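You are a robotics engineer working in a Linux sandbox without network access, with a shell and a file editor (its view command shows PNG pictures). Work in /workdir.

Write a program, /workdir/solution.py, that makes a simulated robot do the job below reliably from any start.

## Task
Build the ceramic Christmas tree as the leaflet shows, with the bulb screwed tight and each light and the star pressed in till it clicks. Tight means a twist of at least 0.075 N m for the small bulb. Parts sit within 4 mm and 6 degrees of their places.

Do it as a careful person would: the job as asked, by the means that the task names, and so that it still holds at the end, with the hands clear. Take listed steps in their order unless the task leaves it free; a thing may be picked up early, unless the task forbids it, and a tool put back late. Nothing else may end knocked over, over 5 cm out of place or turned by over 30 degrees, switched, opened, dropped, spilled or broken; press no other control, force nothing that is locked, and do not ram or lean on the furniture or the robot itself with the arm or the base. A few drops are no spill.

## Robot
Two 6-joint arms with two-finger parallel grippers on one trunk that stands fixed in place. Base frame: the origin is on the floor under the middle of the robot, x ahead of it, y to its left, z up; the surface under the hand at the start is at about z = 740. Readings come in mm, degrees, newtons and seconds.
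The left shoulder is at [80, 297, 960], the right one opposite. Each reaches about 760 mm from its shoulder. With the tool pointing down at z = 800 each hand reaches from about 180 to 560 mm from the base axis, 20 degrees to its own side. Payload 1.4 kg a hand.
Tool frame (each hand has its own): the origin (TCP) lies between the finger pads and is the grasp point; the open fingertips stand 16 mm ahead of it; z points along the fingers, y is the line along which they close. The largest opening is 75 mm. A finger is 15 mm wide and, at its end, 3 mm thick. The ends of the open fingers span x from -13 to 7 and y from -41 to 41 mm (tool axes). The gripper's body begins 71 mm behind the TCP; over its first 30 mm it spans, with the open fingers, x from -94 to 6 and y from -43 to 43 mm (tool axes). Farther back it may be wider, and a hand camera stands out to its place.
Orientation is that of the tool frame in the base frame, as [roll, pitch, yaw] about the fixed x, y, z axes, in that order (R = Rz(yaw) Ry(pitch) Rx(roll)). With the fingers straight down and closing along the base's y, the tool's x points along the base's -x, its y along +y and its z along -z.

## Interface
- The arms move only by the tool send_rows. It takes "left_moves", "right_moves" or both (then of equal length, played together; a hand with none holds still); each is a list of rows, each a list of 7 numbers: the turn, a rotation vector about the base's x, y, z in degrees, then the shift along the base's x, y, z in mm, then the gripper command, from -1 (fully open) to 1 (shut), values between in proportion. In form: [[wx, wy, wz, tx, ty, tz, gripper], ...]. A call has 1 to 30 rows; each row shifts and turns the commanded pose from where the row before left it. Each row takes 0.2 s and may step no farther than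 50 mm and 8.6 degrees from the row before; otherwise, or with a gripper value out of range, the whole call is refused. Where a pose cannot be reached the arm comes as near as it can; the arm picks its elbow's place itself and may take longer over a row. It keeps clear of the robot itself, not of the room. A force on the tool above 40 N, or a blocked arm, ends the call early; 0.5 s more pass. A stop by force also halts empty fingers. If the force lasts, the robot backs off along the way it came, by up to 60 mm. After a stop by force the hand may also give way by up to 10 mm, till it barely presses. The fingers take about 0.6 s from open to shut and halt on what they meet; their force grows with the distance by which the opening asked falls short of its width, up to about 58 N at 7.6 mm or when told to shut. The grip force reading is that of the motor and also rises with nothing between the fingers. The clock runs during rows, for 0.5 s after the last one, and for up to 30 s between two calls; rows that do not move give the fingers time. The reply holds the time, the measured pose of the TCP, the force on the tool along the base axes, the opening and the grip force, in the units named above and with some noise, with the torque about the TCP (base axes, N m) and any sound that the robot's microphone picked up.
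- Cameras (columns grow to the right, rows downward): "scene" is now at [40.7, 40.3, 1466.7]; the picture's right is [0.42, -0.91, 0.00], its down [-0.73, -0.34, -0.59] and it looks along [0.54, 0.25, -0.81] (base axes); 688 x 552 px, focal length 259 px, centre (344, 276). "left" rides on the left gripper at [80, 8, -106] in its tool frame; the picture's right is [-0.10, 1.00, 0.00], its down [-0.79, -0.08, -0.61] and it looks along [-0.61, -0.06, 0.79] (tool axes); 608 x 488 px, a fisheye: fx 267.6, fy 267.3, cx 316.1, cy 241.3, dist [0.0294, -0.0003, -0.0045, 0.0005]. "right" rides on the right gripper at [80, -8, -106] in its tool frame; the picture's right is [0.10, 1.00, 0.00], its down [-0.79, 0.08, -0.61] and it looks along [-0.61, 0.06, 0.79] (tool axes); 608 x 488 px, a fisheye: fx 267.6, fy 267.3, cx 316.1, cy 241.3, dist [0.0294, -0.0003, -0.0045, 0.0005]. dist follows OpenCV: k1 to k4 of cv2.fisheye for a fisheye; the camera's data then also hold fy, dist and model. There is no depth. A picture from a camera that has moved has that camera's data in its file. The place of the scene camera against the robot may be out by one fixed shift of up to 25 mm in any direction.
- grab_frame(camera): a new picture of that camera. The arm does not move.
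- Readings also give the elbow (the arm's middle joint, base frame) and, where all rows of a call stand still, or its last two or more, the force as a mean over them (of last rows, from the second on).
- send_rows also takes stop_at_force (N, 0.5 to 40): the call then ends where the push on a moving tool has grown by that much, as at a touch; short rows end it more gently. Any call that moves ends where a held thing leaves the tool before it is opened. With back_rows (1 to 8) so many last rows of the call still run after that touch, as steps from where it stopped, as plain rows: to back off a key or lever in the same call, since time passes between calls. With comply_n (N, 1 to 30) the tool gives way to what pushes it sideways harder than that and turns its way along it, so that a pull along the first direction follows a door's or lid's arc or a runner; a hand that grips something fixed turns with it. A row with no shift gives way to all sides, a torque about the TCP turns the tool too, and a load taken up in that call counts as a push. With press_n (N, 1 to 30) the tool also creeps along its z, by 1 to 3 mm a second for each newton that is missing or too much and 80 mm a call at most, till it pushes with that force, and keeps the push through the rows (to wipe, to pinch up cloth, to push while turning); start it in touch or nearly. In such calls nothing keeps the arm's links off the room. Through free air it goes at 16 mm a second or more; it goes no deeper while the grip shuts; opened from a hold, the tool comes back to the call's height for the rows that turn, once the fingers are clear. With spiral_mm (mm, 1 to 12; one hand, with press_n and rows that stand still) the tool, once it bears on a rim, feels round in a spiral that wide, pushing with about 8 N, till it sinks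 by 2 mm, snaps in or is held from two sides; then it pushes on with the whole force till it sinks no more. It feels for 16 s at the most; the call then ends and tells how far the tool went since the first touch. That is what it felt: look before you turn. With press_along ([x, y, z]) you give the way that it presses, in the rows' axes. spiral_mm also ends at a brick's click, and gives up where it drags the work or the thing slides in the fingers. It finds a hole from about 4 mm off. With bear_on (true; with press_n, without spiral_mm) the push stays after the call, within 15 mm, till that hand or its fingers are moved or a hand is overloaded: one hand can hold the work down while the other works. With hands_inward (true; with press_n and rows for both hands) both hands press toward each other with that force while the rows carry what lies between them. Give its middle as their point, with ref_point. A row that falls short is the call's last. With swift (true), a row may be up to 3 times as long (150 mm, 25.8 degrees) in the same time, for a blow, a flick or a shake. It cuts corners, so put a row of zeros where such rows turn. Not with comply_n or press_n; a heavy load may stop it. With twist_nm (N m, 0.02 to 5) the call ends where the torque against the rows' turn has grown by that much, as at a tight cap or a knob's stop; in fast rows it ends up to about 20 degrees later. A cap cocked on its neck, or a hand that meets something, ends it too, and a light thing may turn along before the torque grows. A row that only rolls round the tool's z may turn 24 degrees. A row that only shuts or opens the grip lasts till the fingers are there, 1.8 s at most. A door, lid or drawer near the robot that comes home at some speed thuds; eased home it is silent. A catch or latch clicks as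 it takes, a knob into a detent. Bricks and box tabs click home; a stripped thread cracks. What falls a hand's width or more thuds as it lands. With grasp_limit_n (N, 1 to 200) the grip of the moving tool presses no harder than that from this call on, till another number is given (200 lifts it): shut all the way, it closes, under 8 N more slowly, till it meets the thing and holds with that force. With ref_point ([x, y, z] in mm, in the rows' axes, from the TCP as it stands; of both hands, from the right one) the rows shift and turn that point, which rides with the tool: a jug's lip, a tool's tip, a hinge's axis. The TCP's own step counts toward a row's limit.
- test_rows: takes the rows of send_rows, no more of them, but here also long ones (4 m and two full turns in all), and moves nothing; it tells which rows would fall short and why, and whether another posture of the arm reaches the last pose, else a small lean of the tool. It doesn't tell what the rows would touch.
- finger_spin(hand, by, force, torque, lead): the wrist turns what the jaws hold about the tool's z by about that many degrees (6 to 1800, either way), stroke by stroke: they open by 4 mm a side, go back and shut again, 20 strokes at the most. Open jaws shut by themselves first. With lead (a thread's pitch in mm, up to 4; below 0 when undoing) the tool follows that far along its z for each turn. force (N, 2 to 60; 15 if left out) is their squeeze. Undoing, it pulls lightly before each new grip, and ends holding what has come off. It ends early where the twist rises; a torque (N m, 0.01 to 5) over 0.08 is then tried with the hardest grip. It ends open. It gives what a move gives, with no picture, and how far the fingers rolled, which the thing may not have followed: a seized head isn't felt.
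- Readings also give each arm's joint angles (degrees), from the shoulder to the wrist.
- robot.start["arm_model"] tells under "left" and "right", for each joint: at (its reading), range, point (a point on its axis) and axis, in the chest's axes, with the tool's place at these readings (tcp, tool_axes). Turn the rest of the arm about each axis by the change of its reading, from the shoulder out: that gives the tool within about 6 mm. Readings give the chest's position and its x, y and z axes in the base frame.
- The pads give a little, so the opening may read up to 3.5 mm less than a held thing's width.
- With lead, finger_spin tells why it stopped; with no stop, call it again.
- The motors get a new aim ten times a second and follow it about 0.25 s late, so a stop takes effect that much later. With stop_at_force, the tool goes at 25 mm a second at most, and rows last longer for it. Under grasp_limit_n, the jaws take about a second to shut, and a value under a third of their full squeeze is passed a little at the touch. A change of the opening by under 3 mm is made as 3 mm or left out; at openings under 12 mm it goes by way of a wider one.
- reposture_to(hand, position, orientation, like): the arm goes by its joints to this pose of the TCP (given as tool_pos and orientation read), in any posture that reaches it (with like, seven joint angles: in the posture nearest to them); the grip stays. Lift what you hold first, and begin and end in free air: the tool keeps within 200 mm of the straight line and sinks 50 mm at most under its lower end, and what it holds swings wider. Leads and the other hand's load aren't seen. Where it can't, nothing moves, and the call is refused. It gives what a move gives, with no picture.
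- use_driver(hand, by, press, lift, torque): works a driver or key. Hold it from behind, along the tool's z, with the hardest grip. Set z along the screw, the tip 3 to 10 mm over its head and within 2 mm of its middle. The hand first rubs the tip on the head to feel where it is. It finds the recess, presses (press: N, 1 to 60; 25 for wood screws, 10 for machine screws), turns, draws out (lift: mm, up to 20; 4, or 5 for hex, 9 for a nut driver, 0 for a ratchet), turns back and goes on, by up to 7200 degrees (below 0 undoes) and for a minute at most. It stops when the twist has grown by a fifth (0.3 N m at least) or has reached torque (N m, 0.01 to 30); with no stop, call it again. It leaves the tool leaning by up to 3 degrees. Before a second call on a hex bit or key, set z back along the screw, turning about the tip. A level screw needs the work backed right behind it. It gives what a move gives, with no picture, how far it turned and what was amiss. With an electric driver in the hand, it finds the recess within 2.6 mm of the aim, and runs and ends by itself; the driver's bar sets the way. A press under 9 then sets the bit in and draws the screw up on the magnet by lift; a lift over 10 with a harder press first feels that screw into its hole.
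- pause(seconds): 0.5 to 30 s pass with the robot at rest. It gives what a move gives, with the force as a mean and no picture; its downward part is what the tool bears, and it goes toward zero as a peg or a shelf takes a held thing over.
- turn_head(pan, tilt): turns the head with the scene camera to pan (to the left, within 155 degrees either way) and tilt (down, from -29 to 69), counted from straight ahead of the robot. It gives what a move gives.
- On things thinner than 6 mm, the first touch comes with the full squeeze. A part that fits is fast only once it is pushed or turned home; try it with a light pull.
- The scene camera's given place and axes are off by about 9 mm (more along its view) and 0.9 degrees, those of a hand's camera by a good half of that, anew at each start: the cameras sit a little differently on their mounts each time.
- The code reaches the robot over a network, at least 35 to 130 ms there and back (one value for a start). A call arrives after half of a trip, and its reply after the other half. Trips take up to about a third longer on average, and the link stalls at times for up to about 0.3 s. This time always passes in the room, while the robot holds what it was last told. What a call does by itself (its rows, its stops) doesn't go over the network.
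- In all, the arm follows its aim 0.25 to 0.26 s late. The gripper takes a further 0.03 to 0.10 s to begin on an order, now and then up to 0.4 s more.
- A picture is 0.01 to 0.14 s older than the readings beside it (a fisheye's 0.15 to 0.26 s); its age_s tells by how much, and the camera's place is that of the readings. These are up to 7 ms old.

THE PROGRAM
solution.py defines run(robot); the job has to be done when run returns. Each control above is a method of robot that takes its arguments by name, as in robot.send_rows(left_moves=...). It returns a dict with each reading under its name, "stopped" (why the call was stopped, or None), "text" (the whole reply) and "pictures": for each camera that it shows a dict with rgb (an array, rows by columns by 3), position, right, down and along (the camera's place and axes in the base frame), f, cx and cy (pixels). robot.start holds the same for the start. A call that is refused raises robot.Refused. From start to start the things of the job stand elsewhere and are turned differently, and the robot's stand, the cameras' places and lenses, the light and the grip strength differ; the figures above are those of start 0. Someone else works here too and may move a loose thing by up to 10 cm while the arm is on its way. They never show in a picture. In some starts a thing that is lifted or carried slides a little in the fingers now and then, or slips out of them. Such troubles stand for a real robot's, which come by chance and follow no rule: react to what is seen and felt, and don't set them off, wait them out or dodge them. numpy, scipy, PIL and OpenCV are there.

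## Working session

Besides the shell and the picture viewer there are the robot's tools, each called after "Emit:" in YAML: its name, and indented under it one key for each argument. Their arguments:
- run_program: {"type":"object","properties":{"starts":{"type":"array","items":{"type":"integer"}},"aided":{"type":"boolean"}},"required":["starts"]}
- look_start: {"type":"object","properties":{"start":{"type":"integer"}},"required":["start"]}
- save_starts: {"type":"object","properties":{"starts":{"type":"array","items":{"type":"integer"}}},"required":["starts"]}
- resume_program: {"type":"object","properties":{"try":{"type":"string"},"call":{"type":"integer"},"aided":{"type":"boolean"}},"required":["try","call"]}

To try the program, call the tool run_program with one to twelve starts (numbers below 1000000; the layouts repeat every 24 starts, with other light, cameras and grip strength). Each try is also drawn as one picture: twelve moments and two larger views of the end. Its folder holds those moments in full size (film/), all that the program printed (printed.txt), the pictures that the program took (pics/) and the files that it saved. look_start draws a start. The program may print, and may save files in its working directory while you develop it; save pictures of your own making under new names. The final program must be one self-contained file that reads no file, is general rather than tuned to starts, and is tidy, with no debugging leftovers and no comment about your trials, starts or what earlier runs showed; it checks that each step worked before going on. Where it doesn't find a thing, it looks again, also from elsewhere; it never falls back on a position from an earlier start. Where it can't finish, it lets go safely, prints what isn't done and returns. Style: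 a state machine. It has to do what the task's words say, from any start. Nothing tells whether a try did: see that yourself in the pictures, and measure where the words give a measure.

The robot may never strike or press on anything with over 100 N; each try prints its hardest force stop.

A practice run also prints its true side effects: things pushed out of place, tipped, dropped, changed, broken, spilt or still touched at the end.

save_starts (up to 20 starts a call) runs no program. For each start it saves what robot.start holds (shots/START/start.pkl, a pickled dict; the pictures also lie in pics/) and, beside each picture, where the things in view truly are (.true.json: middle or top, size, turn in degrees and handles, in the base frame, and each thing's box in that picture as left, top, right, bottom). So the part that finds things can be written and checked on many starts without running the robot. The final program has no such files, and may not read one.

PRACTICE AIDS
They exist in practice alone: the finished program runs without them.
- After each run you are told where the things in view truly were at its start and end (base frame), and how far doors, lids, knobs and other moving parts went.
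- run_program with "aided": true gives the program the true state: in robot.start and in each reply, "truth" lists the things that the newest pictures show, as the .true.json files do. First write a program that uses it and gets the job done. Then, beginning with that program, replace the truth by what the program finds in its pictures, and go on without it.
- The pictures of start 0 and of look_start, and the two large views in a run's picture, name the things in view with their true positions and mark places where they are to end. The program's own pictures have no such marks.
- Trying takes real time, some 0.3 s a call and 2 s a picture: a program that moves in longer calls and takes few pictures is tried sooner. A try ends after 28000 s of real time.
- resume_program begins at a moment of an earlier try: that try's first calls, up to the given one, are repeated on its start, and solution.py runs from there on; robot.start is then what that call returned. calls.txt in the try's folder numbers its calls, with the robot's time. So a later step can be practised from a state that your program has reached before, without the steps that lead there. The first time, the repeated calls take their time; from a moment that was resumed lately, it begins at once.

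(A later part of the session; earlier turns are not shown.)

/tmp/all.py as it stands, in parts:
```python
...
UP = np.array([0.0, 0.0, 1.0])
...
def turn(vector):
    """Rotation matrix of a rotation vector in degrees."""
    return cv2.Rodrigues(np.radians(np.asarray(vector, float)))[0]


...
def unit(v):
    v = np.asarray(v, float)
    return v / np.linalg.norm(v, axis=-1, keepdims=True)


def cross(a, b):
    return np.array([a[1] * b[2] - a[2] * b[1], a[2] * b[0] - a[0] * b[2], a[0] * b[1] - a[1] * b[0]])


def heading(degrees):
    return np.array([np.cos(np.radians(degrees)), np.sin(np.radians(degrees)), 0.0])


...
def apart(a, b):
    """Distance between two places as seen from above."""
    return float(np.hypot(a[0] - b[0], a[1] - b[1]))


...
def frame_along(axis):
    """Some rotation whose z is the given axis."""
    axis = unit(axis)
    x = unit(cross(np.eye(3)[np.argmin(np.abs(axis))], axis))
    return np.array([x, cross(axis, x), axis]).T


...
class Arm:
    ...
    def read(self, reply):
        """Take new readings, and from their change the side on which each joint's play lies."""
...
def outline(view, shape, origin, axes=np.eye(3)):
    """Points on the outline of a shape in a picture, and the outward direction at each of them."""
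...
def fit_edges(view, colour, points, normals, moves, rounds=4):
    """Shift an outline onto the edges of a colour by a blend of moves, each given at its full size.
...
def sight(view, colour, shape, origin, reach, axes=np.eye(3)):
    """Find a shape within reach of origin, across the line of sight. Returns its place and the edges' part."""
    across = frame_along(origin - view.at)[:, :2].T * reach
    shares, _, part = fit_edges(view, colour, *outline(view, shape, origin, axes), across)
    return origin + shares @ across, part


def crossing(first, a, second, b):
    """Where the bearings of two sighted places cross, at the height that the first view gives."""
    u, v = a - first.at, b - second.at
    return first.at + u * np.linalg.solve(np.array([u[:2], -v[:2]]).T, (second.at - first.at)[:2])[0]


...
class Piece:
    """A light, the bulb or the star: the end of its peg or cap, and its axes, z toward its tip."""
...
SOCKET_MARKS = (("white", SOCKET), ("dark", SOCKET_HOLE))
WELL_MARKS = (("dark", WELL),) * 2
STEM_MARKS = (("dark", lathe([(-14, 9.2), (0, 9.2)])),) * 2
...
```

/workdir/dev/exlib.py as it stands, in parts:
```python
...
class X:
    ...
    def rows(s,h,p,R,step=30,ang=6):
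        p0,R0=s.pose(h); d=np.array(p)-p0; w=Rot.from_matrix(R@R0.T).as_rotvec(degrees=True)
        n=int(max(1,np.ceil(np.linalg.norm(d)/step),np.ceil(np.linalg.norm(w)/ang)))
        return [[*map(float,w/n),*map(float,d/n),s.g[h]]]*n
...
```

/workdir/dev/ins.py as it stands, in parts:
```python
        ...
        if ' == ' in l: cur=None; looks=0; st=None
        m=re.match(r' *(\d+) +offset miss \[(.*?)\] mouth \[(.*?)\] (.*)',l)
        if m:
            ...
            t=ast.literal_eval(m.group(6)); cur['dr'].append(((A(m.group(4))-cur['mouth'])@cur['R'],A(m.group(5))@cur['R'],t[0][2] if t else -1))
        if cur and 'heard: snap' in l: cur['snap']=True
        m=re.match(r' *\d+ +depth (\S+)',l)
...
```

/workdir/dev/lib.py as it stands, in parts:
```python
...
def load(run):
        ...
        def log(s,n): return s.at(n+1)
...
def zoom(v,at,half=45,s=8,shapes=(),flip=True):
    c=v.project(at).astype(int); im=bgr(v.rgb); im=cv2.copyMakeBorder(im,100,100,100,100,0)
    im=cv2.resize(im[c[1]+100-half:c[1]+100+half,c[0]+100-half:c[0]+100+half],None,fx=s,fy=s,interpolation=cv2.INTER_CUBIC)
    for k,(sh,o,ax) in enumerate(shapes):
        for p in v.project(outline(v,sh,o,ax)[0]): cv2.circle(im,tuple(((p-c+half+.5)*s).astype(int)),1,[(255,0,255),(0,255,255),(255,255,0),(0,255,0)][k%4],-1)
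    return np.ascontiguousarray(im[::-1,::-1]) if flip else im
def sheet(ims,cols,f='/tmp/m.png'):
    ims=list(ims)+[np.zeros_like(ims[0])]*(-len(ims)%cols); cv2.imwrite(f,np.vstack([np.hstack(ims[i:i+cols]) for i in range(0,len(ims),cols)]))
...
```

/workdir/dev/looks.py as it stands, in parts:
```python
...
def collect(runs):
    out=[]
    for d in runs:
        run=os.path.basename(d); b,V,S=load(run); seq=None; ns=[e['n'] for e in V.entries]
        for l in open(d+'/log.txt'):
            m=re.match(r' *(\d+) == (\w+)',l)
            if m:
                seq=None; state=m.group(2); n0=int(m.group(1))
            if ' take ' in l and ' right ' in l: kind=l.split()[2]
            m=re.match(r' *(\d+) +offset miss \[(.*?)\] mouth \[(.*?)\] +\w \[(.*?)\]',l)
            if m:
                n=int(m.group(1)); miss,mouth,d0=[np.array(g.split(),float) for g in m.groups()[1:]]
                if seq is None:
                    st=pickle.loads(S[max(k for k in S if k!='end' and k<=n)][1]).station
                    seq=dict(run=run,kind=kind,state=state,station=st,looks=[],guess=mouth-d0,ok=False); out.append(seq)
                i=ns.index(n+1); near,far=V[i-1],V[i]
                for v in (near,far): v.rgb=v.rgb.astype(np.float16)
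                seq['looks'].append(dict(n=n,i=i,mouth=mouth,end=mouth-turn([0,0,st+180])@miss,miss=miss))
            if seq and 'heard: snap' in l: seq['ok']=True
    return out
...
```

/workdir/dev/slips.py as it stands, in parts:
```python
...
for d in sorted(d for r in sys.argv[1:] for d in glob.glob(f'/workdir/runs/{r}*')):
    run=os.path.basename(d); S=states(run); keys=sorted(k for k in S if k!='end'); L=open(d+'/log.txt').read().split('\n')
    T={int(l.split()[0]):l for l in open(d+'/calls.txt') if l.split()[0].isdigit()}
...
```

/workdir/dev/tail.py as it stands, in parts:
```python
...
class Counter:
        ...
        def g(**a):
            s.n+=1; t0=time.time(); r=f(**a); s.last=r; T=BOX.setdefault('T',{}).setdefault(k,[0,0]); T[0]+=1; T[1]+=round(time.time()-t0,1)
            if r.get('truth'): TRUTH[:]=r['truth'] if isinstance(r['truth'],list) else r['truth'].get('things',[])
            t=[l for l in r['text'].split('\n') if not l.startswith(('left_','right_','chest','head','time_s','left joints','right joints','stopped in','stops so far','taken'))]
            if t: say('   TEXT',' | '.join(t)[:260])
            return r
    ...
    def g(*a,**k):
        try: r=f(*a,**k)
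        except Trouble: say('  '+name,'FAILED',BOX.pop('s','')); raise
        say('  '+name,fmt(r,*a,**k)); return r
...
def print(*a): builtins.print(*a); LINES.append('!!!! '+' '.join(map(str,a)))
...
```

View /tmp/m.png

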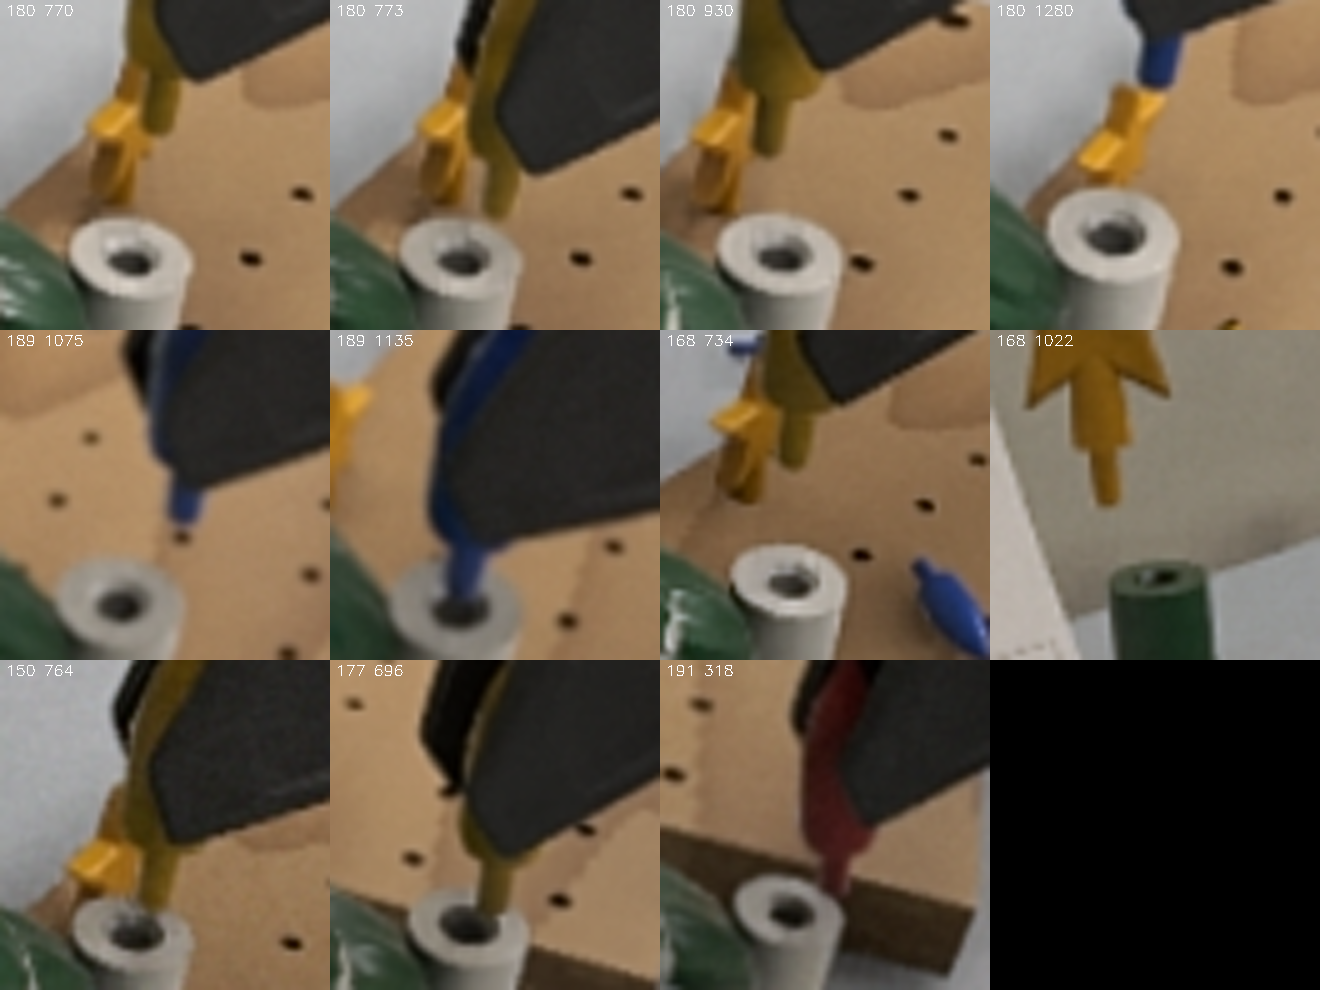

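```bash
cd /workdir/dev; cat > looks2.py <<'E'
# cache crops of all logged offsets
from plot import *
import re
A=lambda s:np.array(s.split(),float)
out=[]
for d in sorted(glob.glob('/workdir/runs/04[56]*')):
    run=os.path.basename(d); b,V,S=load(run); seq=None; ns=[e['n'] for e in V.entries]
    for l in open(d+'/log.txt'):
        m=re.match(r' *(\d+) == (\w+)',l)
        if m: seq=None; state=m.group(2)
        if ' take ' in l and ' right ' in l: kind=l.split()[2]
        m=re.match(r' *(\d+) +offset miss \[(.*?)\] mouth \[(.*?)\] (.*)',l)
        if m:
            n=int(m.group(1)); miss,mouth=A(m.group(2)),A(m.group(3)); g=re.findall(r"(\w) \[([^\]]*)\] (\d\.\d\d)",m.group(4))[-4:]
            i=ns.index(n+1)
            if seq is None:
                st=pickle.loads(S[max(k for k in S if k!='end' and k<=n)][1]).station
                j=max(k for k in range(i-1) if V.entries[k]['arm']=='left')
                seq=dict(run=run,kind=kind,station=st,looks=[],bg=j,ok=False); out.append(seq)
            seq['looks'].append(dict(n=n,i=i,mouth=mouth,end=mouth-turn([0,0,st+180])@miss,miss=miss,off=A(g[3][1]),part=float(g[3][2]),cal={a:V.entries[k]['cal'] for a,k in(('r',i-1),('l',i))}))
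        if seq and 'heard: snap' in l: seq['ok']=True
pickle.dump(out,open('/tmp/looks2.pkl','wb')); print(len(out),collections.Counter(s['kind'] for s in out))
E
python3 looks2.py
cat > far.py <<'E'
from plot import *
seqs=pickle.load(open('/tmp/looks2.pkl','rb')); cache={}
def fresh(v,bg,lo=10,w=15):
    ch=cv2.GaussianBlur(np.abs(v.rgb-bg.rgb).max(2),(0,0),0.8); u=copy.copy(v); u.rgb=v.rgb*np.clip((ch-lo)/w,0,1)[...,None]; return u
def sight2(view,colour,shape,origin,reach,axes=np.eye(3),upto=99):
    across=frame_along(origin-view.at)[:,:2].T*reach; p,n=outline(view,shape,origin,axes); k=(p-origin)@axes[:,2]<upto
    sh,_,part=fit_edges(view,colour,p[k],n[k],across); return origin+sh@across,part
res=[]
for s in seqs:
    if s['run'] not in cache: cache={s['run']:load(s['run'])}
    b,V,S=cache[s['run']]; P=Piece(s['kind'],np.zeros(3),np.eye(3)); bg=V[s['bg']]; rows=[]
    M={'bulb':WELL_MARKS,'star':STEM_MARKS}.get(s['kind'],SOCKET_MARKS); h=heading(s['station']+180)
    for L in s['looks']:
        near,far=V[L['i']-1],V[L['i']]
        m0=sight(near,*M[0],L['mouth'],2)[0]; m1=sight(far,*M[1],L['mouth'],4)[0]
        e0=sight(near,P.end_colour,P.end,L['end'],2)[0]; u=unit(e0-near.at)
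        # undo the far correction along the near line of sight
        side=cross(UP,unit(np.r_[(e0-far.at)[:2],0])); e0=e0-u*(L['off']@side)/(u@side)
        o=e0+m1-m0; f=fresh(far,bg); r=[]
        for view,reach,upto in ((far,7,99),(f,10,99),(f,10,9),(far,7,9)):
            e1,part=sight2(view,P.end_colour,P.end,o,reach,upto=upto)
            r.append(((crossing(near,m0,far,m1)-crossing(near,e0,far,e1)+near.tool_at)@h,part,np.linalg.norm(e1-o)))
        rows.append(r)
    res.append((s['run'],s['looks'][0]['n'],s['kind'],np.array(rows)))
pickle.dump(res,open('/tmp/far.pkl','wb'))
E
time python3 far.py; cat > t.py <<'E'
import pickle,numpy as np
np.set_printoptions(precision=2,suppress=True,linewidth=170)
res=pickle.load(open('/tmp/far.pkl','rb'))
for kind in('bulb','red','yellow','blue','star'):
    R=[r for r in res if r[2]==kind and len(r[3])>1]
    dev=np.vstack([np.abs(r[3][:,:,0]-np.median(r[3][:,:,0],0)) for r in R]); part=np.vstack([r[3][:,:,1] for r in R]); d=np.vstack([r[3][:,:,0]-r[3][:,:1,0] for r in R])
    print(kind,len(R),len(dev))
    for k,nm in enumerate(('old','mask','mask+peg','peg')): print('  ',nm,'dev',np.percentile(dev[:,k],[50,90,97,100]),'>2:',(dev[:,k]>2).sum(),'part',np.percentile(part[:,k],[0,3,10,50]),'vs old',np.percentile(d[:,k],[10,50,90]))
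E
python3 t.py
```

```text
250 Counter({'red': 100, 'yellow': 76, 'blue': 43, 'bulb': 23, 'star': 8})
bulb 23 124
   old dev [0.3  1.17 6.89 8.67] >2: 7 part [0.44 0.5  0.72 0.85] vs old [0. 0. 0.]
   mask dev [ 0.31  4.84 10.1  10.71] >2: 17 part [0.45 0.53 0.6  0.91] vs old [-0.2   0.04  3.19]
   mask+peg dev [ 0.22  1.43  9.56 10.67] >2: 11 part [0.7  0.78 0.85 1.  ] vs old [-0.12  0.2   6.75]
   peg dev [0.25 1.47 7.44 8.32] >2: 9 part [0.67 0.75 0.8  0.95] vs old [-0.13  0.13  0.62]
red 100 364
   old dev [ 0.2   0.58  0.93 10.78] >2: 1 part [0.45 0.59 0.65 0.76] vs old [0. 0. 0.]
   mask dev [ 0.2   0.6   1.19 14.18] >2: 5 part [0.45 0.55 0.62 0.75] vs old [-0.06  0.01  0.15]
   mask+peg dev [ 0.22  0.72  2.32 14.13] >2: 13 part [0.61 0.89 1.   1.  ] vs old [-0.16  0.2   0.44]
   peg dev [0.22 0.57 0.98 3.79] >2: 4 part [0.82 0.95 1.   1.  ] vs old [0.05 0.21 0.42]
yellow 75 261
   old dev [0.21 0.67 2.88 7.86] >2: 14 part [0.48 0.53 0.57 0.7 ] vs old [0. 0. 0.]
   mask dev [0.21 0.61 2.24 7.53] >2: 10 part [0.45 0.52 0.57 0.69] vs old [-0.18 -0.01  0.08]
   mask+peg dev [0.18 0.55 1.28 8.59] >2: 6 part [0.71 0.94 1.   1.  ] vs old [-0.01  0.19  0.5 ]
   peg dev [0.18 0.56 1.07 8.87] >2: 5 part [0.76 0.95 1.   1.  ] vs old [0.02 0.22 0.5 ]
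blue 42 132
   old dev [0.19 0.47 0.64 1.14] >2: 0 part [0.3  0.5  0.54 0.6 ] vs old [0. 0. 0.]
   mask dev [0.22 0.58 2.21 4.72] >2: 6 part [0.3  0.49 0.54 0.61] vs old [-0.04 -0.    0.04]
   mask+peg dev [0.21 0.48 0.68 1.17] >2: 0 part [0.94 1.   1.   1.  ] vs old [0.06 0.16 0.29]
   peg dev [0.22 0.48 0.66 1.2 ] >2: 0 part [0.89 1.   1.   1.  ] vs old [0.04 0.15 0.28]
star 6 35
   old dev [0.4  1.34 1.48 1.49] >2: 0 part [0.75 0.76 0.79 0.83] vs old [0. 0. 0.]
   mask dev [0.46 1.23 1.55 1.56] >2: 0 part [0.75 0.77 0.79 0.83] vs old [-0.15  0.    0.08]
   mask+peg dev [0.45 1.25 1.28 1.95] >2: 0 part [0.88 0.94 0.94 1.  ] vs old [-0.16  0.01  0.29]
   peg dev [0.36 1.23 1.36 1.49] >2: 0 part [0.81 0.82 1.   1.  ] vs old [-0.06  0.01  0.23]
real	1m8.205s
user	1m6.346s
sys	0m1.424s
```

```bash
cd /workdir/dev; cat > t.py <<'E'
exec(open('far.py').read().split('res=[]')[0])
res=pickle.load(open('/tmp/far.pkl','rb')); ims=[]
for s,r in zip(seqs,res):
    dev=np.abs(r[3][:,:,0]-np.median(r[3][:,:,0]))
    if dev[:,2:].max()>2.2:
        print(r[:3],'\n   maskpeg',r[3][:,2,0]-np.median(r[3][:,:,0]),'\n   peg',r[3][:,3,0]-np.median(r[3][:,:,0]))
        b,V,S=load(s['run']); k=dev[:,2:].max(1).argmax(); L=s['looks'][k]; far=V[L['i']]; bg=V[s['bg']]
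        for v in (far,fresh(far,bg)):
            im=zoom(v,L['mouth']+[0,0,10],half=28,s=3); cv2.putText(im,s['run'][-3:]+' %d'%L['n'],(5,15),0,.5,(255,255,255)); ims.append(im)
sheet(ims,8)
E
python3 t.py
```

```text
('045_start145', 334, 'red') 
   maskpeg [-17.05 -13.75   0.38] 
   peg [1.01 1.3  0.42]
('045_start145', 893, 'yellow') 
   maskpeg [ 4.15  3.56 -3.55] 
   peg [ 4.17  3.5  -3.5 ]
('045_start150', 761, 'yellow') 
   maskpeg [ 0.45  0.52  0.27  0.79  0.36 -6.94 -0.16 -8.28] 
   peg [ 0.43  0.54  0.26  0.81  0.35 -8.57 -0.09 -8.3 ]
('046_start168', 174, 'bulb') 
   maskpeg [ 0.43 -0.45 10.95 -0.17  0.26  0.3  10.51] 
   peg [ 7.78  8.02 -0.74 -0.9   7.64  0.24 -0.69]
('046_start173', 354, 'red') 
   maskpeg [4.7  2.55 3.17 2.24 3.56] 
   peg [ 0.04 -0.15 -0.04  2.56  3.41]
('046_start177', 309, 'red') 
   maskpeg [-2.41 -0.01] 
   peg [0.68 0.01]
('046_start177', 352, 'red') 
   maskpeg [ 0.3   3.88 -0.35] 
   peg [ 0.18  0.66 -0.37]
('046_start177', 543, 'yellow') 
   maskpeg [-0.46  0.04  0.58 -3.91  0.27] 
   peg [-0.38 -0.01  0.6   0.29  0.22]
('046_start178', 242, 'red') 
   maskpeg [ 0.59 -1.85  0.18 -2.39  0.39  0.2  -1.57] 
   peg [0.53 0.29 0.03 0.67 0.21 0.04 0.22]
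('046_start178', 526, 'red') 
   maskpeg [ 0.57 -2.96  0.39] 
   peg [0.54 0.44 0.2 ]
('046_start179', 212, 'red') 
   maskpeg [ 1.92 -2.33 -1.05] 
   peg [ 2.05 -2.16  1.62]
('046_start179', 247, 'red') 
   maskpeg [ 2.23 -1.33 -1.61] 
   peg [ 2.45 -0.62 -1.57]
('046_start179', 339, 'red') 
   maskpeg [ 0.04 -2.54 -2.95 -1.92 -3.09] 
   peg [ 0.17  0.62 -0.07  0.5  -0.04]
('046_start179', 446, 'red') 
   maskpeg [ 1.03 -3.48 -2.69 -3.  ] 
   peg [ 1.03 -0.54  0.99  0.16]
('046_start179', 550, 'yellow') 
   maskpeg [ 0.77  0.06 -3.78  0.37] 
   peg [ 0.58  0.02 -0.03  0.33]
('046_start180', 139, 'bulb') 
   maskpeg [-1.48  8.34 -0.08  9.62  9.4   9.56  9.43 10.27  8.79  8.98 10.1   8.83] 
   peg [-1.46  7.1   0.08 -0.79 -2.15  1.12 -2.14 -0.58 -1.79  7.19 -1.59 -1.92]
('046_start180', 219, 'bulb') 
   maskpeg [-1.65  8.11  7.83 -0.11 -0.45  0.   -0.18  0.42 -0.16 -0.36  0.08  1.24] 
   peg [-1.65  0.79  0.93  1.14  0.43  1.17 -1.08  1.37  0.72 -1.35  0.92 -1.04]
('046_start180', 299, 'bulb') 
   maskpeg [-2.45  7.12 -1.8   8.44  8.23  8.  ] 
   peg [-2.52  5.51 -1.8   0.11 -0.08 -2.52]
('046_start180', 770, 'yellow') 
   maskpeg [-0.67  0.03 -0.02  0.32  0.2  -0.    0.23  0.12 -0.27  0.23  0.2   0.  ] 
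   peg [-5.71  0.13  0.31  0.58  0.22  0.04  0.42  0.31 -0.1   0.23  0.27  0.41]
('046_start180', 930, 'yellow') 
   maskpeg [-7.58  0.76  0.53  0.49 -0.04 -0.24] 
   peg [-6.19  0.8   0.34  0.47  0.03 -0.22]
('046_start189', 130, 'bulb') 
   maskpeg [ 0.84  0.01 -6.39  0.32  0.41 -0.03 -0.17  0.07] 
   peg [ 0.66 -0.23  0.37  0.35  0.39 -0.01 -0.2   0.06]
('046_start189', 253, 'red') 
   maskpeg [-0.04  3.66] 
   peg [-0.09  0.04]
('046_start189', 348, 'red') 
   maskpeg [ 0.01 -3.68 -3.27] 
   peg [ 0.07 -0.12  0.33]
('046_start189', 448, 'red') 
   maskpeg [ 0.01 -2.65 -3.19 -2.68 -4.13 -2.51] 
   peg [-0.02  0.89  0.3   0.63 -0.75  1.18]
('046_start189', 505, 'red') 
   maskpeg [-0.15 -3.92 -2.09 -1.98 -2.43 -2.47 -1.7  -2.68 -2.67] 
   peg [-0.15 -0.14  0.22  0.34  0.68  0.74  0.31  0.69  0.31]
('046_start191', 199, 'bulb') 
   maskpeg [ 0.77 -4.1   0.02  0.15 -3.16  0.03] 
   peg [ 0.85  0.56  0.02  0.21 -0.42 -0.05]
```

View /tmp/m.png

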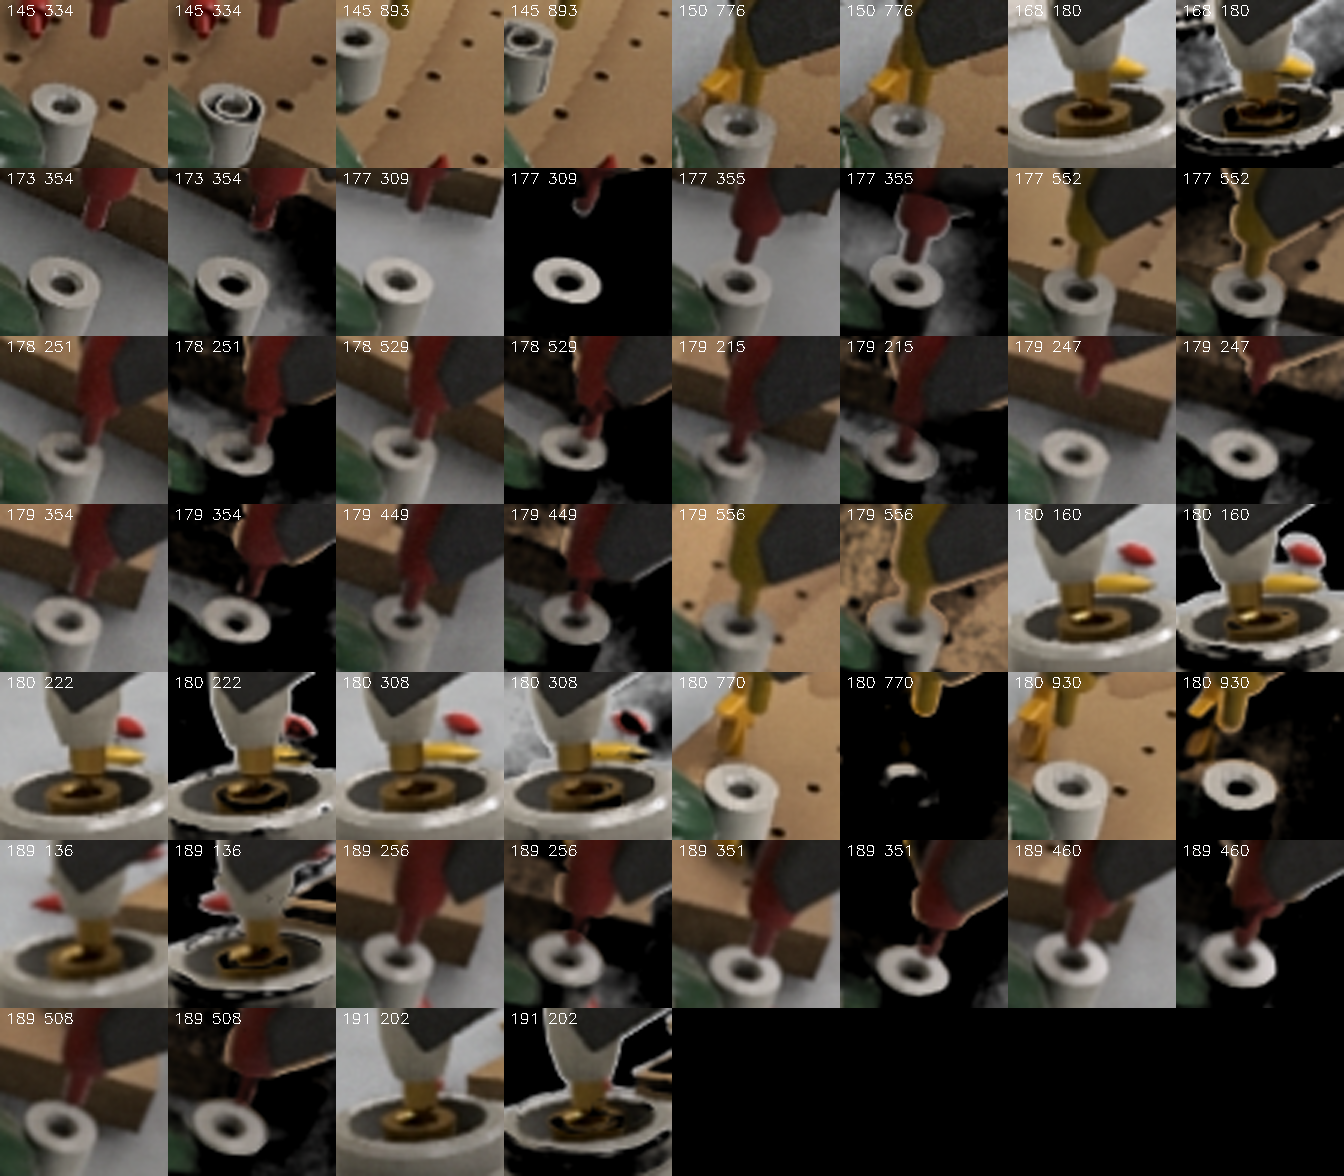

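```bash
cd /workdir/dev; python3 - <<'E'
s=open('far.py').read()
i=s.index("        o=e0+m1-m0"); j=s.index("        rows.append")
s=s[:i]+'''        o=e0+m1-m0; r=[]
        for k,(reaches,upto,good,carry) in enumerate((((7,),99,0,0),((2.5,6,12),9,0.85,1),((2.5,6,12),9,0.75,1),((3,12),10.5,0.8,1))):
            fits_=[]
            for reach in reaches:
                e1,part=sight2(far,P.end_colour,P.end,o+carry*bias[k],reach,upto=upto); fits_.append((part,e1))
                if part>good and np.linalg.norm(e1-o-bias[k])<reach: break
            part,e1=fits_[-1] if fits_[-1][0]>good else max(fits_,key=lambda f:f[0]); bias[k]=e1-o
            r.append(((crossing(near,m0,far,m1)-crossing(near,e0,far,e1)+near.tool_at)@h,part,np.linalg.norm(e1-o)))
'''+s[j:]
s=s.replace("rows=[]","rows=[]; bias=np.zeros((4,3))")
open('far.py','w').write(s)
E
python3 far.py; cat > t.py <<'E'
import pickle,numpy as np
np.set_printoptions(precision=2,suppress=True,linewidth=170)
res=pickle.load(open('/tmp/far.pkl','rb'))
for kind in('bulb','red','yellow','blue','star'):
    R=[r for r in res if r[2]==kind and len(r[3])>1]
    dev=np.vstack([np.abs(r[3][:,:,0]-np.median(r[3][:,:,0])) for r in R]); part=np.vstack([r[3][:,:,1] for r in R]); d=np.vstack([r[3][:,:,0]-r[3][:,:1,0] for r in R])
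    print(kind,len(R),len(dev))
    for k,nm in enumerate(('old','A','B','C')): print('  ',nm,'dev',np.percentile(dev[:,k],[50,90,97,100]),'>2:',(dev[:,k]>2).sum(),'part',np.percentile(part[:,k],[0,3,10,50]),'vs old',np.percentile(d[:,k],[10,50,90]))
for r in res:
    d=r[3][:,2,0]-np.median(r[3][:,:,0])
    if np.abs(d).max()>2: print(r[:3],d,r[3][:,2,1])
E
python3 t.py
```

```text
bulb 23 124
   old dev [ 0.46 10.43 11.6  14.13] >2: 38 part [0.44 0.5  0.72 0.85] vs old [0. 0. 0.]
   A dev [ 0.25  4.26  7.98 11.14] >2: 18 part [0.8  0.81 0.85 0.95] vs old [-0.08  0.29 11.75]
   B dev [ 0.26  4.48  7.99 11.15] >2: 16 part [0.76 0.8  0.85 0.95] vs old [-0.08  0.27 11.12]
   C dev [ 0.24  3.47  7.17 10.41] >2: 18 part [0.73 0.74 0.78 0.91] vs old [-0.07  0.18 11.18]
red 100 364
   old dev [ 0.24  0.66  1.14 11.17] >2: 3 part [0.45 0.59 0.65 0.76] vs old [0. 0. 0.]
   A dev [0.21 0.54 0.84 1.68] >2: 0 part [0.89 0.95 1.   1.  ] vs old [0.05 0.21 0.43]
   B dev [0.21 0.54 0.84 1.68] >2: 0 part [0.89 0.95 1.   1.  ] vs old [0.05 0.21 0.43]
   C dev [ 0.21  0.55  0.85 17.57] >2: 2 part [0.89 0.95 1.   1.  ] vs old [0.05 0.21 0.42]
yellow 75 261
   old dev [ 0.25  0.78  6.41 10.11] >2: 17 part [0.48 0.53 0.57 0.7 ] vs old [0. 0. 0.]
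   A dev [0.17 0.66 1.82 6.74] >2: 3 part [0.81 0.95 1.   1.  ] vs old [0.05 0.24 0.52]
   B dev [0.17 0.66 1.81 6.74] >2: 3 part [0.76 0.95 1.   1.  ] vs old [0.05 0.24 0.52]
   C dev [ 0.18  0.66  2.34 15.45] >2: 15 part [0.81 0.9  1.   1.  ] vs old [0.03 0.24 0.51]
blue 42 132
   old dev [0.22 0.53 0.68 1.09] >2: 0 part [0.3  0.5  0.54 0.6 ] vs old [0. 0. 0.]
   A dev [0.2  0.5  0.69 1.32] >2: 0 part [0.89 1.   1.   1.  ] vs old [0.06 0.15 0.29]
   B dev [0.2  0.5  0.69 1.32] >2: 0 part [0.89 1.   1.   1.  ] vs old [0.06 0.15 0.29]
   C dev [0.19 0.49 0.67 1.26] >2: 0 part [0.89 1.   1.   1.  ] vs old [0.06 0.16 0.29]
star 6 35
   old dev [0.41 1.27 1.39 1.4 ] >2: 0 part [0.75 0.76 0.79 0.83] vs old [0. 0. 0.]
   A dev [0.35 1.32 1.53 1.61] >2: 0 part [0.88 0.88 0.9  1.  ] vs old [-0.06  0.05  0.2 ]
   B dev [0.42 1.22 1.44 1.53] >2: 0 part [0.81 0.88 0.96 1.  ] vs old [-0.07  0.01  0.17]
   C dev [0.4  1.23 1.45 1.49] >2: 0 part [0.83 0.88 0.91 1.  ] vs old [-0.17 -0.01  0.1 ]
('045_start145', 893, 'yellow') [ 0.67  0.02 -6.74] [1.   0.84 0.84]
('046_start180', 139, 'bulb') [-10.39  -0.59   5.21   0.62   0.65   0.55   1.9    2.25  -0.01   0.08   1.65  -0.  ] [1.   0.9  0.9  0.85 0.9  0.85 0.85 0.85 0.9  0.9  0.8  0.9 ]
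('046_start180', 219, 'bulb') [-9.87 -7.35 -7.31 -7.12 -7.81 -7.13  0.79  0.49  0.33 -0.02  0.23  2.48] [1.   0.86 0.8  0.8  0.8  0.85 0.86 0.9  0.86 0.81 0.9  0.81]
('046_start180', 299, 'bulb') [-2.77  7.79 11.15  7.87  7.57  8.26] [1.   0.86 0.85 0.8  0.8  0.9 ]
('046_start180', 770, 'yellow') [-4.22  1.68  1.86  2.13  1.75  1.58  1.95  1.85  1.43  1.84  1.81  1.94] [0.76 1.   1.   1.   1.   1.   1.   1.   1.   1.   1.   1.  ]
```

```bash
cd /workdir/dev; python3 - <<'E'
s=open('far.py').read()
s=s.replace("((2.5,6,12),9,0.85,1),((2.5,6,12),9,0.75,1),((3,12),10.5,0.8,1)","((2.5,6,12),9,0.85,1),((2.5,6,12),9,0.55 if rows else 0.8,1),((2,4,7,12),9,0.6 if rows else 0.85,1)")
open('far.py','w').write(s)
E
python3 far.py; cat > t.py <<'E'
import pickle,numpy as np
np.set_printoptions(precision=1,suppress=True,linewidth=170)
res=pickle.load(open('/tmp/far.pkl','rb'))
for k in (2,3):
  print(k)
  for r in res:
    d=r[3][:,k,0]-r[3][0,k,0]
    if np.abs(d).max()>2.6: print(r[:3],d,(r[3][:,k,1]*100).round(),r[3][:,k,2])
E
python3 t.py
```

```text
2
('045_start145', 893, 'yellow') [ 0.  -0.6 -7.4] [100.  84.  84.] [ 2.4  9.  16.2]
('046_start168', 174, 'bulb') [ 0.  -3.4 -1.7 -1.5 -2.5 -2.  -1.5] [86. 76. 86. 76. 86. 81. 86.] [10.  10.9 12.4 12.6 13.4 12.1 11.8]
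('046_start180', 139, 'bulb') [ 0.   9.8 15.6 11.  11.  10.9 12.3 12.6 10.4 10.5 12.  10.4] [100.  90.  90.  85.  90.  85.  85.  85.  90.  90.  80.  90.] [ 0.7 10.  16.2 11.9 11.9 10.9 12.3 13.4 10.9 10.4 12.  10.6]
('046_start180', 219, 'bulb') [ 0.   2.5  2.6  2.8  2.1  2.7  3.   3.   2.3  2.4  2.6 12.3] [100.  86.  80.  80.  80.  85.  67.  86.  81.  71.  90.  76.] [ 2.   6.1  5.2  6.4  5.8  5.7  7.3  6.2  5.2  6.3  6.1 14.7]
('046_start180', 299, 'bulb') [ 0.  10.6 13.9 10.6 10.3 11. ] [100.  86.  85.  80.  80.  90.] [ 1.1 11.7 15.2 11.7 11.  12.2]
('046_start180', 770, 'yellow') [0.  4.6 4.8 5.1 4.8 4.6 4.9 4.8 4.4 4.8 4.8 4.9] [ 81. 100. 100. 100. 100. 100. 100. 100. 100. 100. 100. 100.] [10.3  2.6  2.8  3.   2.2  2.5  3.4  2.5  2.4  3.3  2.9  2.6]
3
('045_start145', 893, 'yellow') [ 0.  -0.7 -9.4] [100.  84.  79.] [ 2.4  9.1 12.1]
('046_start180', 139, 'bulb') [ 0.   1.9  1.6  0.6 -0.7 -1.4 -0.2 -0.7 -4.7 -8.1 -0.2 -0.5] [100.  85.  95.  90.  80.  80.  85.  90.  85.  85.  90.  95.] [ 0.7  4.2  2.   1.8  2.6  5.   5.9  7.6  9.4 12.5  5.   3.5]
('046_start180', 219, 'bulb') [ 0.   2.5  2.6  2.8  2.   2.8  3.1  3.1  2.5  2.5  2.6 12.3] [100.  86.  80.  80.  80.  90.  67.  86.  81.  71.  90.  76.] [ 1.9  6.2  5.2  6.4  5.8  5.8  7.3  6.3  5.3  6.3  6.1 14.7]
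('046_start180', 299, 'bulb') [ 0.  -0.   0.8 -1.   2.4  3.1] [100.  76. 100.  80.  85.  85.] [1.  0.8 1.8 1.7 5.2 5.9]
```

```bash
cd /workdir/dev; python3 - <<'E'
s=open('far.py').read()
i=s.index("        m0=sight(near"); j=s.index("        o=e0+m1-m0")
s=s[:i]+'''        m0=sight(near,*M[0],L['mouth'],2)[0]; m1=sight(far,*M[1],m1 if rows else L['mouth'],2.5 if rows else 6)[0]
        if not rows:
            e0=sight(near,P.end_colour,P.end,L['end'],3)[0]; u=unit(e0-near.at)
            side=cross(UP,unit(np.r_[(e0-far.at)[:2],0])); e1=sight(far,P.end_colour,P.end,e0+m1-m0,2)[0]
            e0=e0-u*((L['off']-(e1-(e0+m1-m0)))@side)/(u@side)
        else: e0=sight(near,P.end_colour,P.end,near.tool_at+near.tool_axes@held,6)[0]
        held=near.tool_axes.T@(e0-near.tool_at)
'''+s[j:]
open('far.py','w').write(s)
E
python3 far.py; python3 t.py
```

```text
2
('045_start145', 893, 'yellow') [0.  5.9 5.5] [100. 100. 100.] [1.4 5.2 5.9]
('046_start180', 139, 'bulb') [ 0.   9.7 15.7 10.9 11.1 11.  12.4 12.7 10.3 10.3 11.9 10.4] [100.  90.  90.  80.  85.  85.  85.  85.  90.  90.  80.  90.] [ 0.7 10.  16.5 12.  12.4 11.1 12.5 13.6 10.9 10.5 12.  10.7]
('046_start180', 219, 'bulb') [ 0.   2.4  2.6  2.8  2.1  2.7  3.1  3.   2.5  2.5  2.5 12.4] [100.  86.  80.  80.  80.  85.  65.  90.  81.  75.  90.  90.] [ 1.8  5.9  5.2  6.3  5.9  5.7  6.7  6.1  5.3  6.4  6.  14.6]
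('046_start180', 299, 'bulb') [ 0.   2.7 13.9 10.7 10.3 10.9] [100.  86.  90.  80.  80.  90.] [ 1.1  5.9 15.2 11.9 11.1 12.3]
('046_start180', 770, 'yellow') [0.  4.7 4.8 5.1 4.7 4.6 4.8 4.8 4.4 4.8 4.9 4.9] [ 81. 100. 100. 100. 100. 100. 100. 100. 100. 100. 100. 100.] [11.3  6.2  6.3  5.9  5.8  5.8  6.1  5.9  5.8  6.1  6.3  6.1]
3
('045_start145', 893, 'yellow') [0.  5.9 5.5] [100. 100. 100.] [1.4 5.3 5.9]
('046_start180', 219, 'bulb') [ 0.   2.4  2.7  2.8  2.1  2.7  3.   3.   2.4  2.5  2.5 12.4] [100.  86.  80.  75.  80.  85.  65.  90.  76.  75.  90.  85.] [ 1.8  5.9  5.3  6.4  5.9  5.7  6.7  6.1  5.2  6.4  6.  14.7]
('046_start180', 770, 'yellow') [0.  6.  6.1 6.4 6.  5.9 6.1 6.  5.7 6.  6.2 6.2] [ 81. 100. 100. 100. 100. 100. 100. 100. 100. 100. 100. 100.] [0.7 6.3 6.3 5.9 5.8 5.8 6.1 5.8 5.8 6.1 6.3 6.2]
```

```bash
cd /workdir/dev; python3 - <<'E'
s=open('far.py').read()
s=s.replace("((2.5,6,12),9,0.85,1),((2.5,6,12),9,0.55 if rows else 0.8,1),((2,4,7,12),9,0.6 if rows else 0.85,1)","((2,4,7,12),U,0.6 if rows else 0.85,1),((2,4.5,12),U,0.6 if rows else 0.8,1),((2,4,7,12),U,0.6,1)")
s=s.replace("rows=[];","rows=[]; U=99 if s['kind']=='bulb' else 9;").replace("np.linalg.norm(e1-o-bias[k])<reach","apart(e1,o+bias[k])<reach")
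open('far.py','w').write(s)
E
python3 far.py; sed -i 's/for k in (2,3)/for k in (1,2,3)/' t.py; python3 t.py
```

```text
1
('045_start145', 893, 'yellow') [0.  5.9 5.5] [100. 100. 100.] [1.4 5.3 5.9]
('046_start180', 219, 'bulb') [ 0.  -0.7  0.3  0.1 -0.5 -0.4  0.  -0.4  2.6  1.5 -1.4  0.2] [100.  73.  75.  72.  78.  69.  82.  75.  61.  82.  70.  79.] [1.2 1.8 1.3 2.4 1.9 1.2 2.5 2.5 4.5 2.9 2.2 1.7]
('046_start180', 770, 'yellow') [0.  6.  6.1 6.4 6.  5.9 6.1 6.  5.7 6.  6.2 6.2] [ 81. 100. 100. 100. 100. 100. 100. 100. 100. 100. 100. 100.] [0.7 6.3 6.3 5.9 5.8 5.8 6.1 5.8 5.8 6.1 6.3 6.2]
2
('045_start145', 893, 'yellow') [0.  5.9 5.5] [100. 100. 100.] [1.4 5.2 5.9]
('046_start180', 139, 'bulb') [ 0.  -1.1  1.6  0.1 -0.7 -0.8 12.4 14.6 12.2 10.8 13.4 12.5] [100.  75.  91.  81.  81.  78.  62.  66.  53.  52.  56.  56.] [ 0.7  3.3  2.1  2.   2.4  4.1 13.1 14.2 13.2 11.  13.5 12.4]
('046_start180', 219, 'bulb') [ 0.  -0.7  0.3  0.1 -0.5 -0.4  0.  -0.4  2.7  1.5 -1.4  0.2] [100.  73.  75.  72.  78.  69.  82.  75.  61.  82.  70.  79.] [1.2 1.8 1.3 2.4 1.9 1.2 2.5 2.5 4.5 2.9 2.3 1.7]
('046_start180', 770, 'yellow') [0.  4.7 4.8 5.1 4.7 4.6 4.9 4.8 4.4 4.8 4.9 5. ] [ 81. 100. 100. 100. 100. 100. 100. 100. 100. 100. 100. 100.] [11.3  6.2  6.3  5.9  5.8  5.8  6.2  5.9  5.8  6.1  6.3  6.2]
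3
('045_start145', 893, 'yellow') [0.  5.9 5.5] [100. 100. 100.] [1.4 5.3 5.9]
('046_start180', 219, 'bulb') [ 0.  -0.7  0.3  0.1 -0.5 -0.4  0.  -0.4  2.6  1.5 -1.4  0.2] [100.  73.  75.  72.  78.  69.  82.  75.  61.  82.  70.  79.] [1.2 1.8 1.3 2.4 1.9 1.2 2.5 2.5 4.5 2.9 2.2 1.7]
('046_start180', 770, 'yellow') [0.  6.  6.1 6.3 6.  5.8 6.1 6.  5.7 6.  6.1 6.2] [ 76. 100. 100. 100. 100. 100. 100. 100. 100. 100. 100. 100.] [0.7 6.3 6.3 5.9 5.9 5.8 6.1 5.9 5.8 6.1 6.3 6.2]
```

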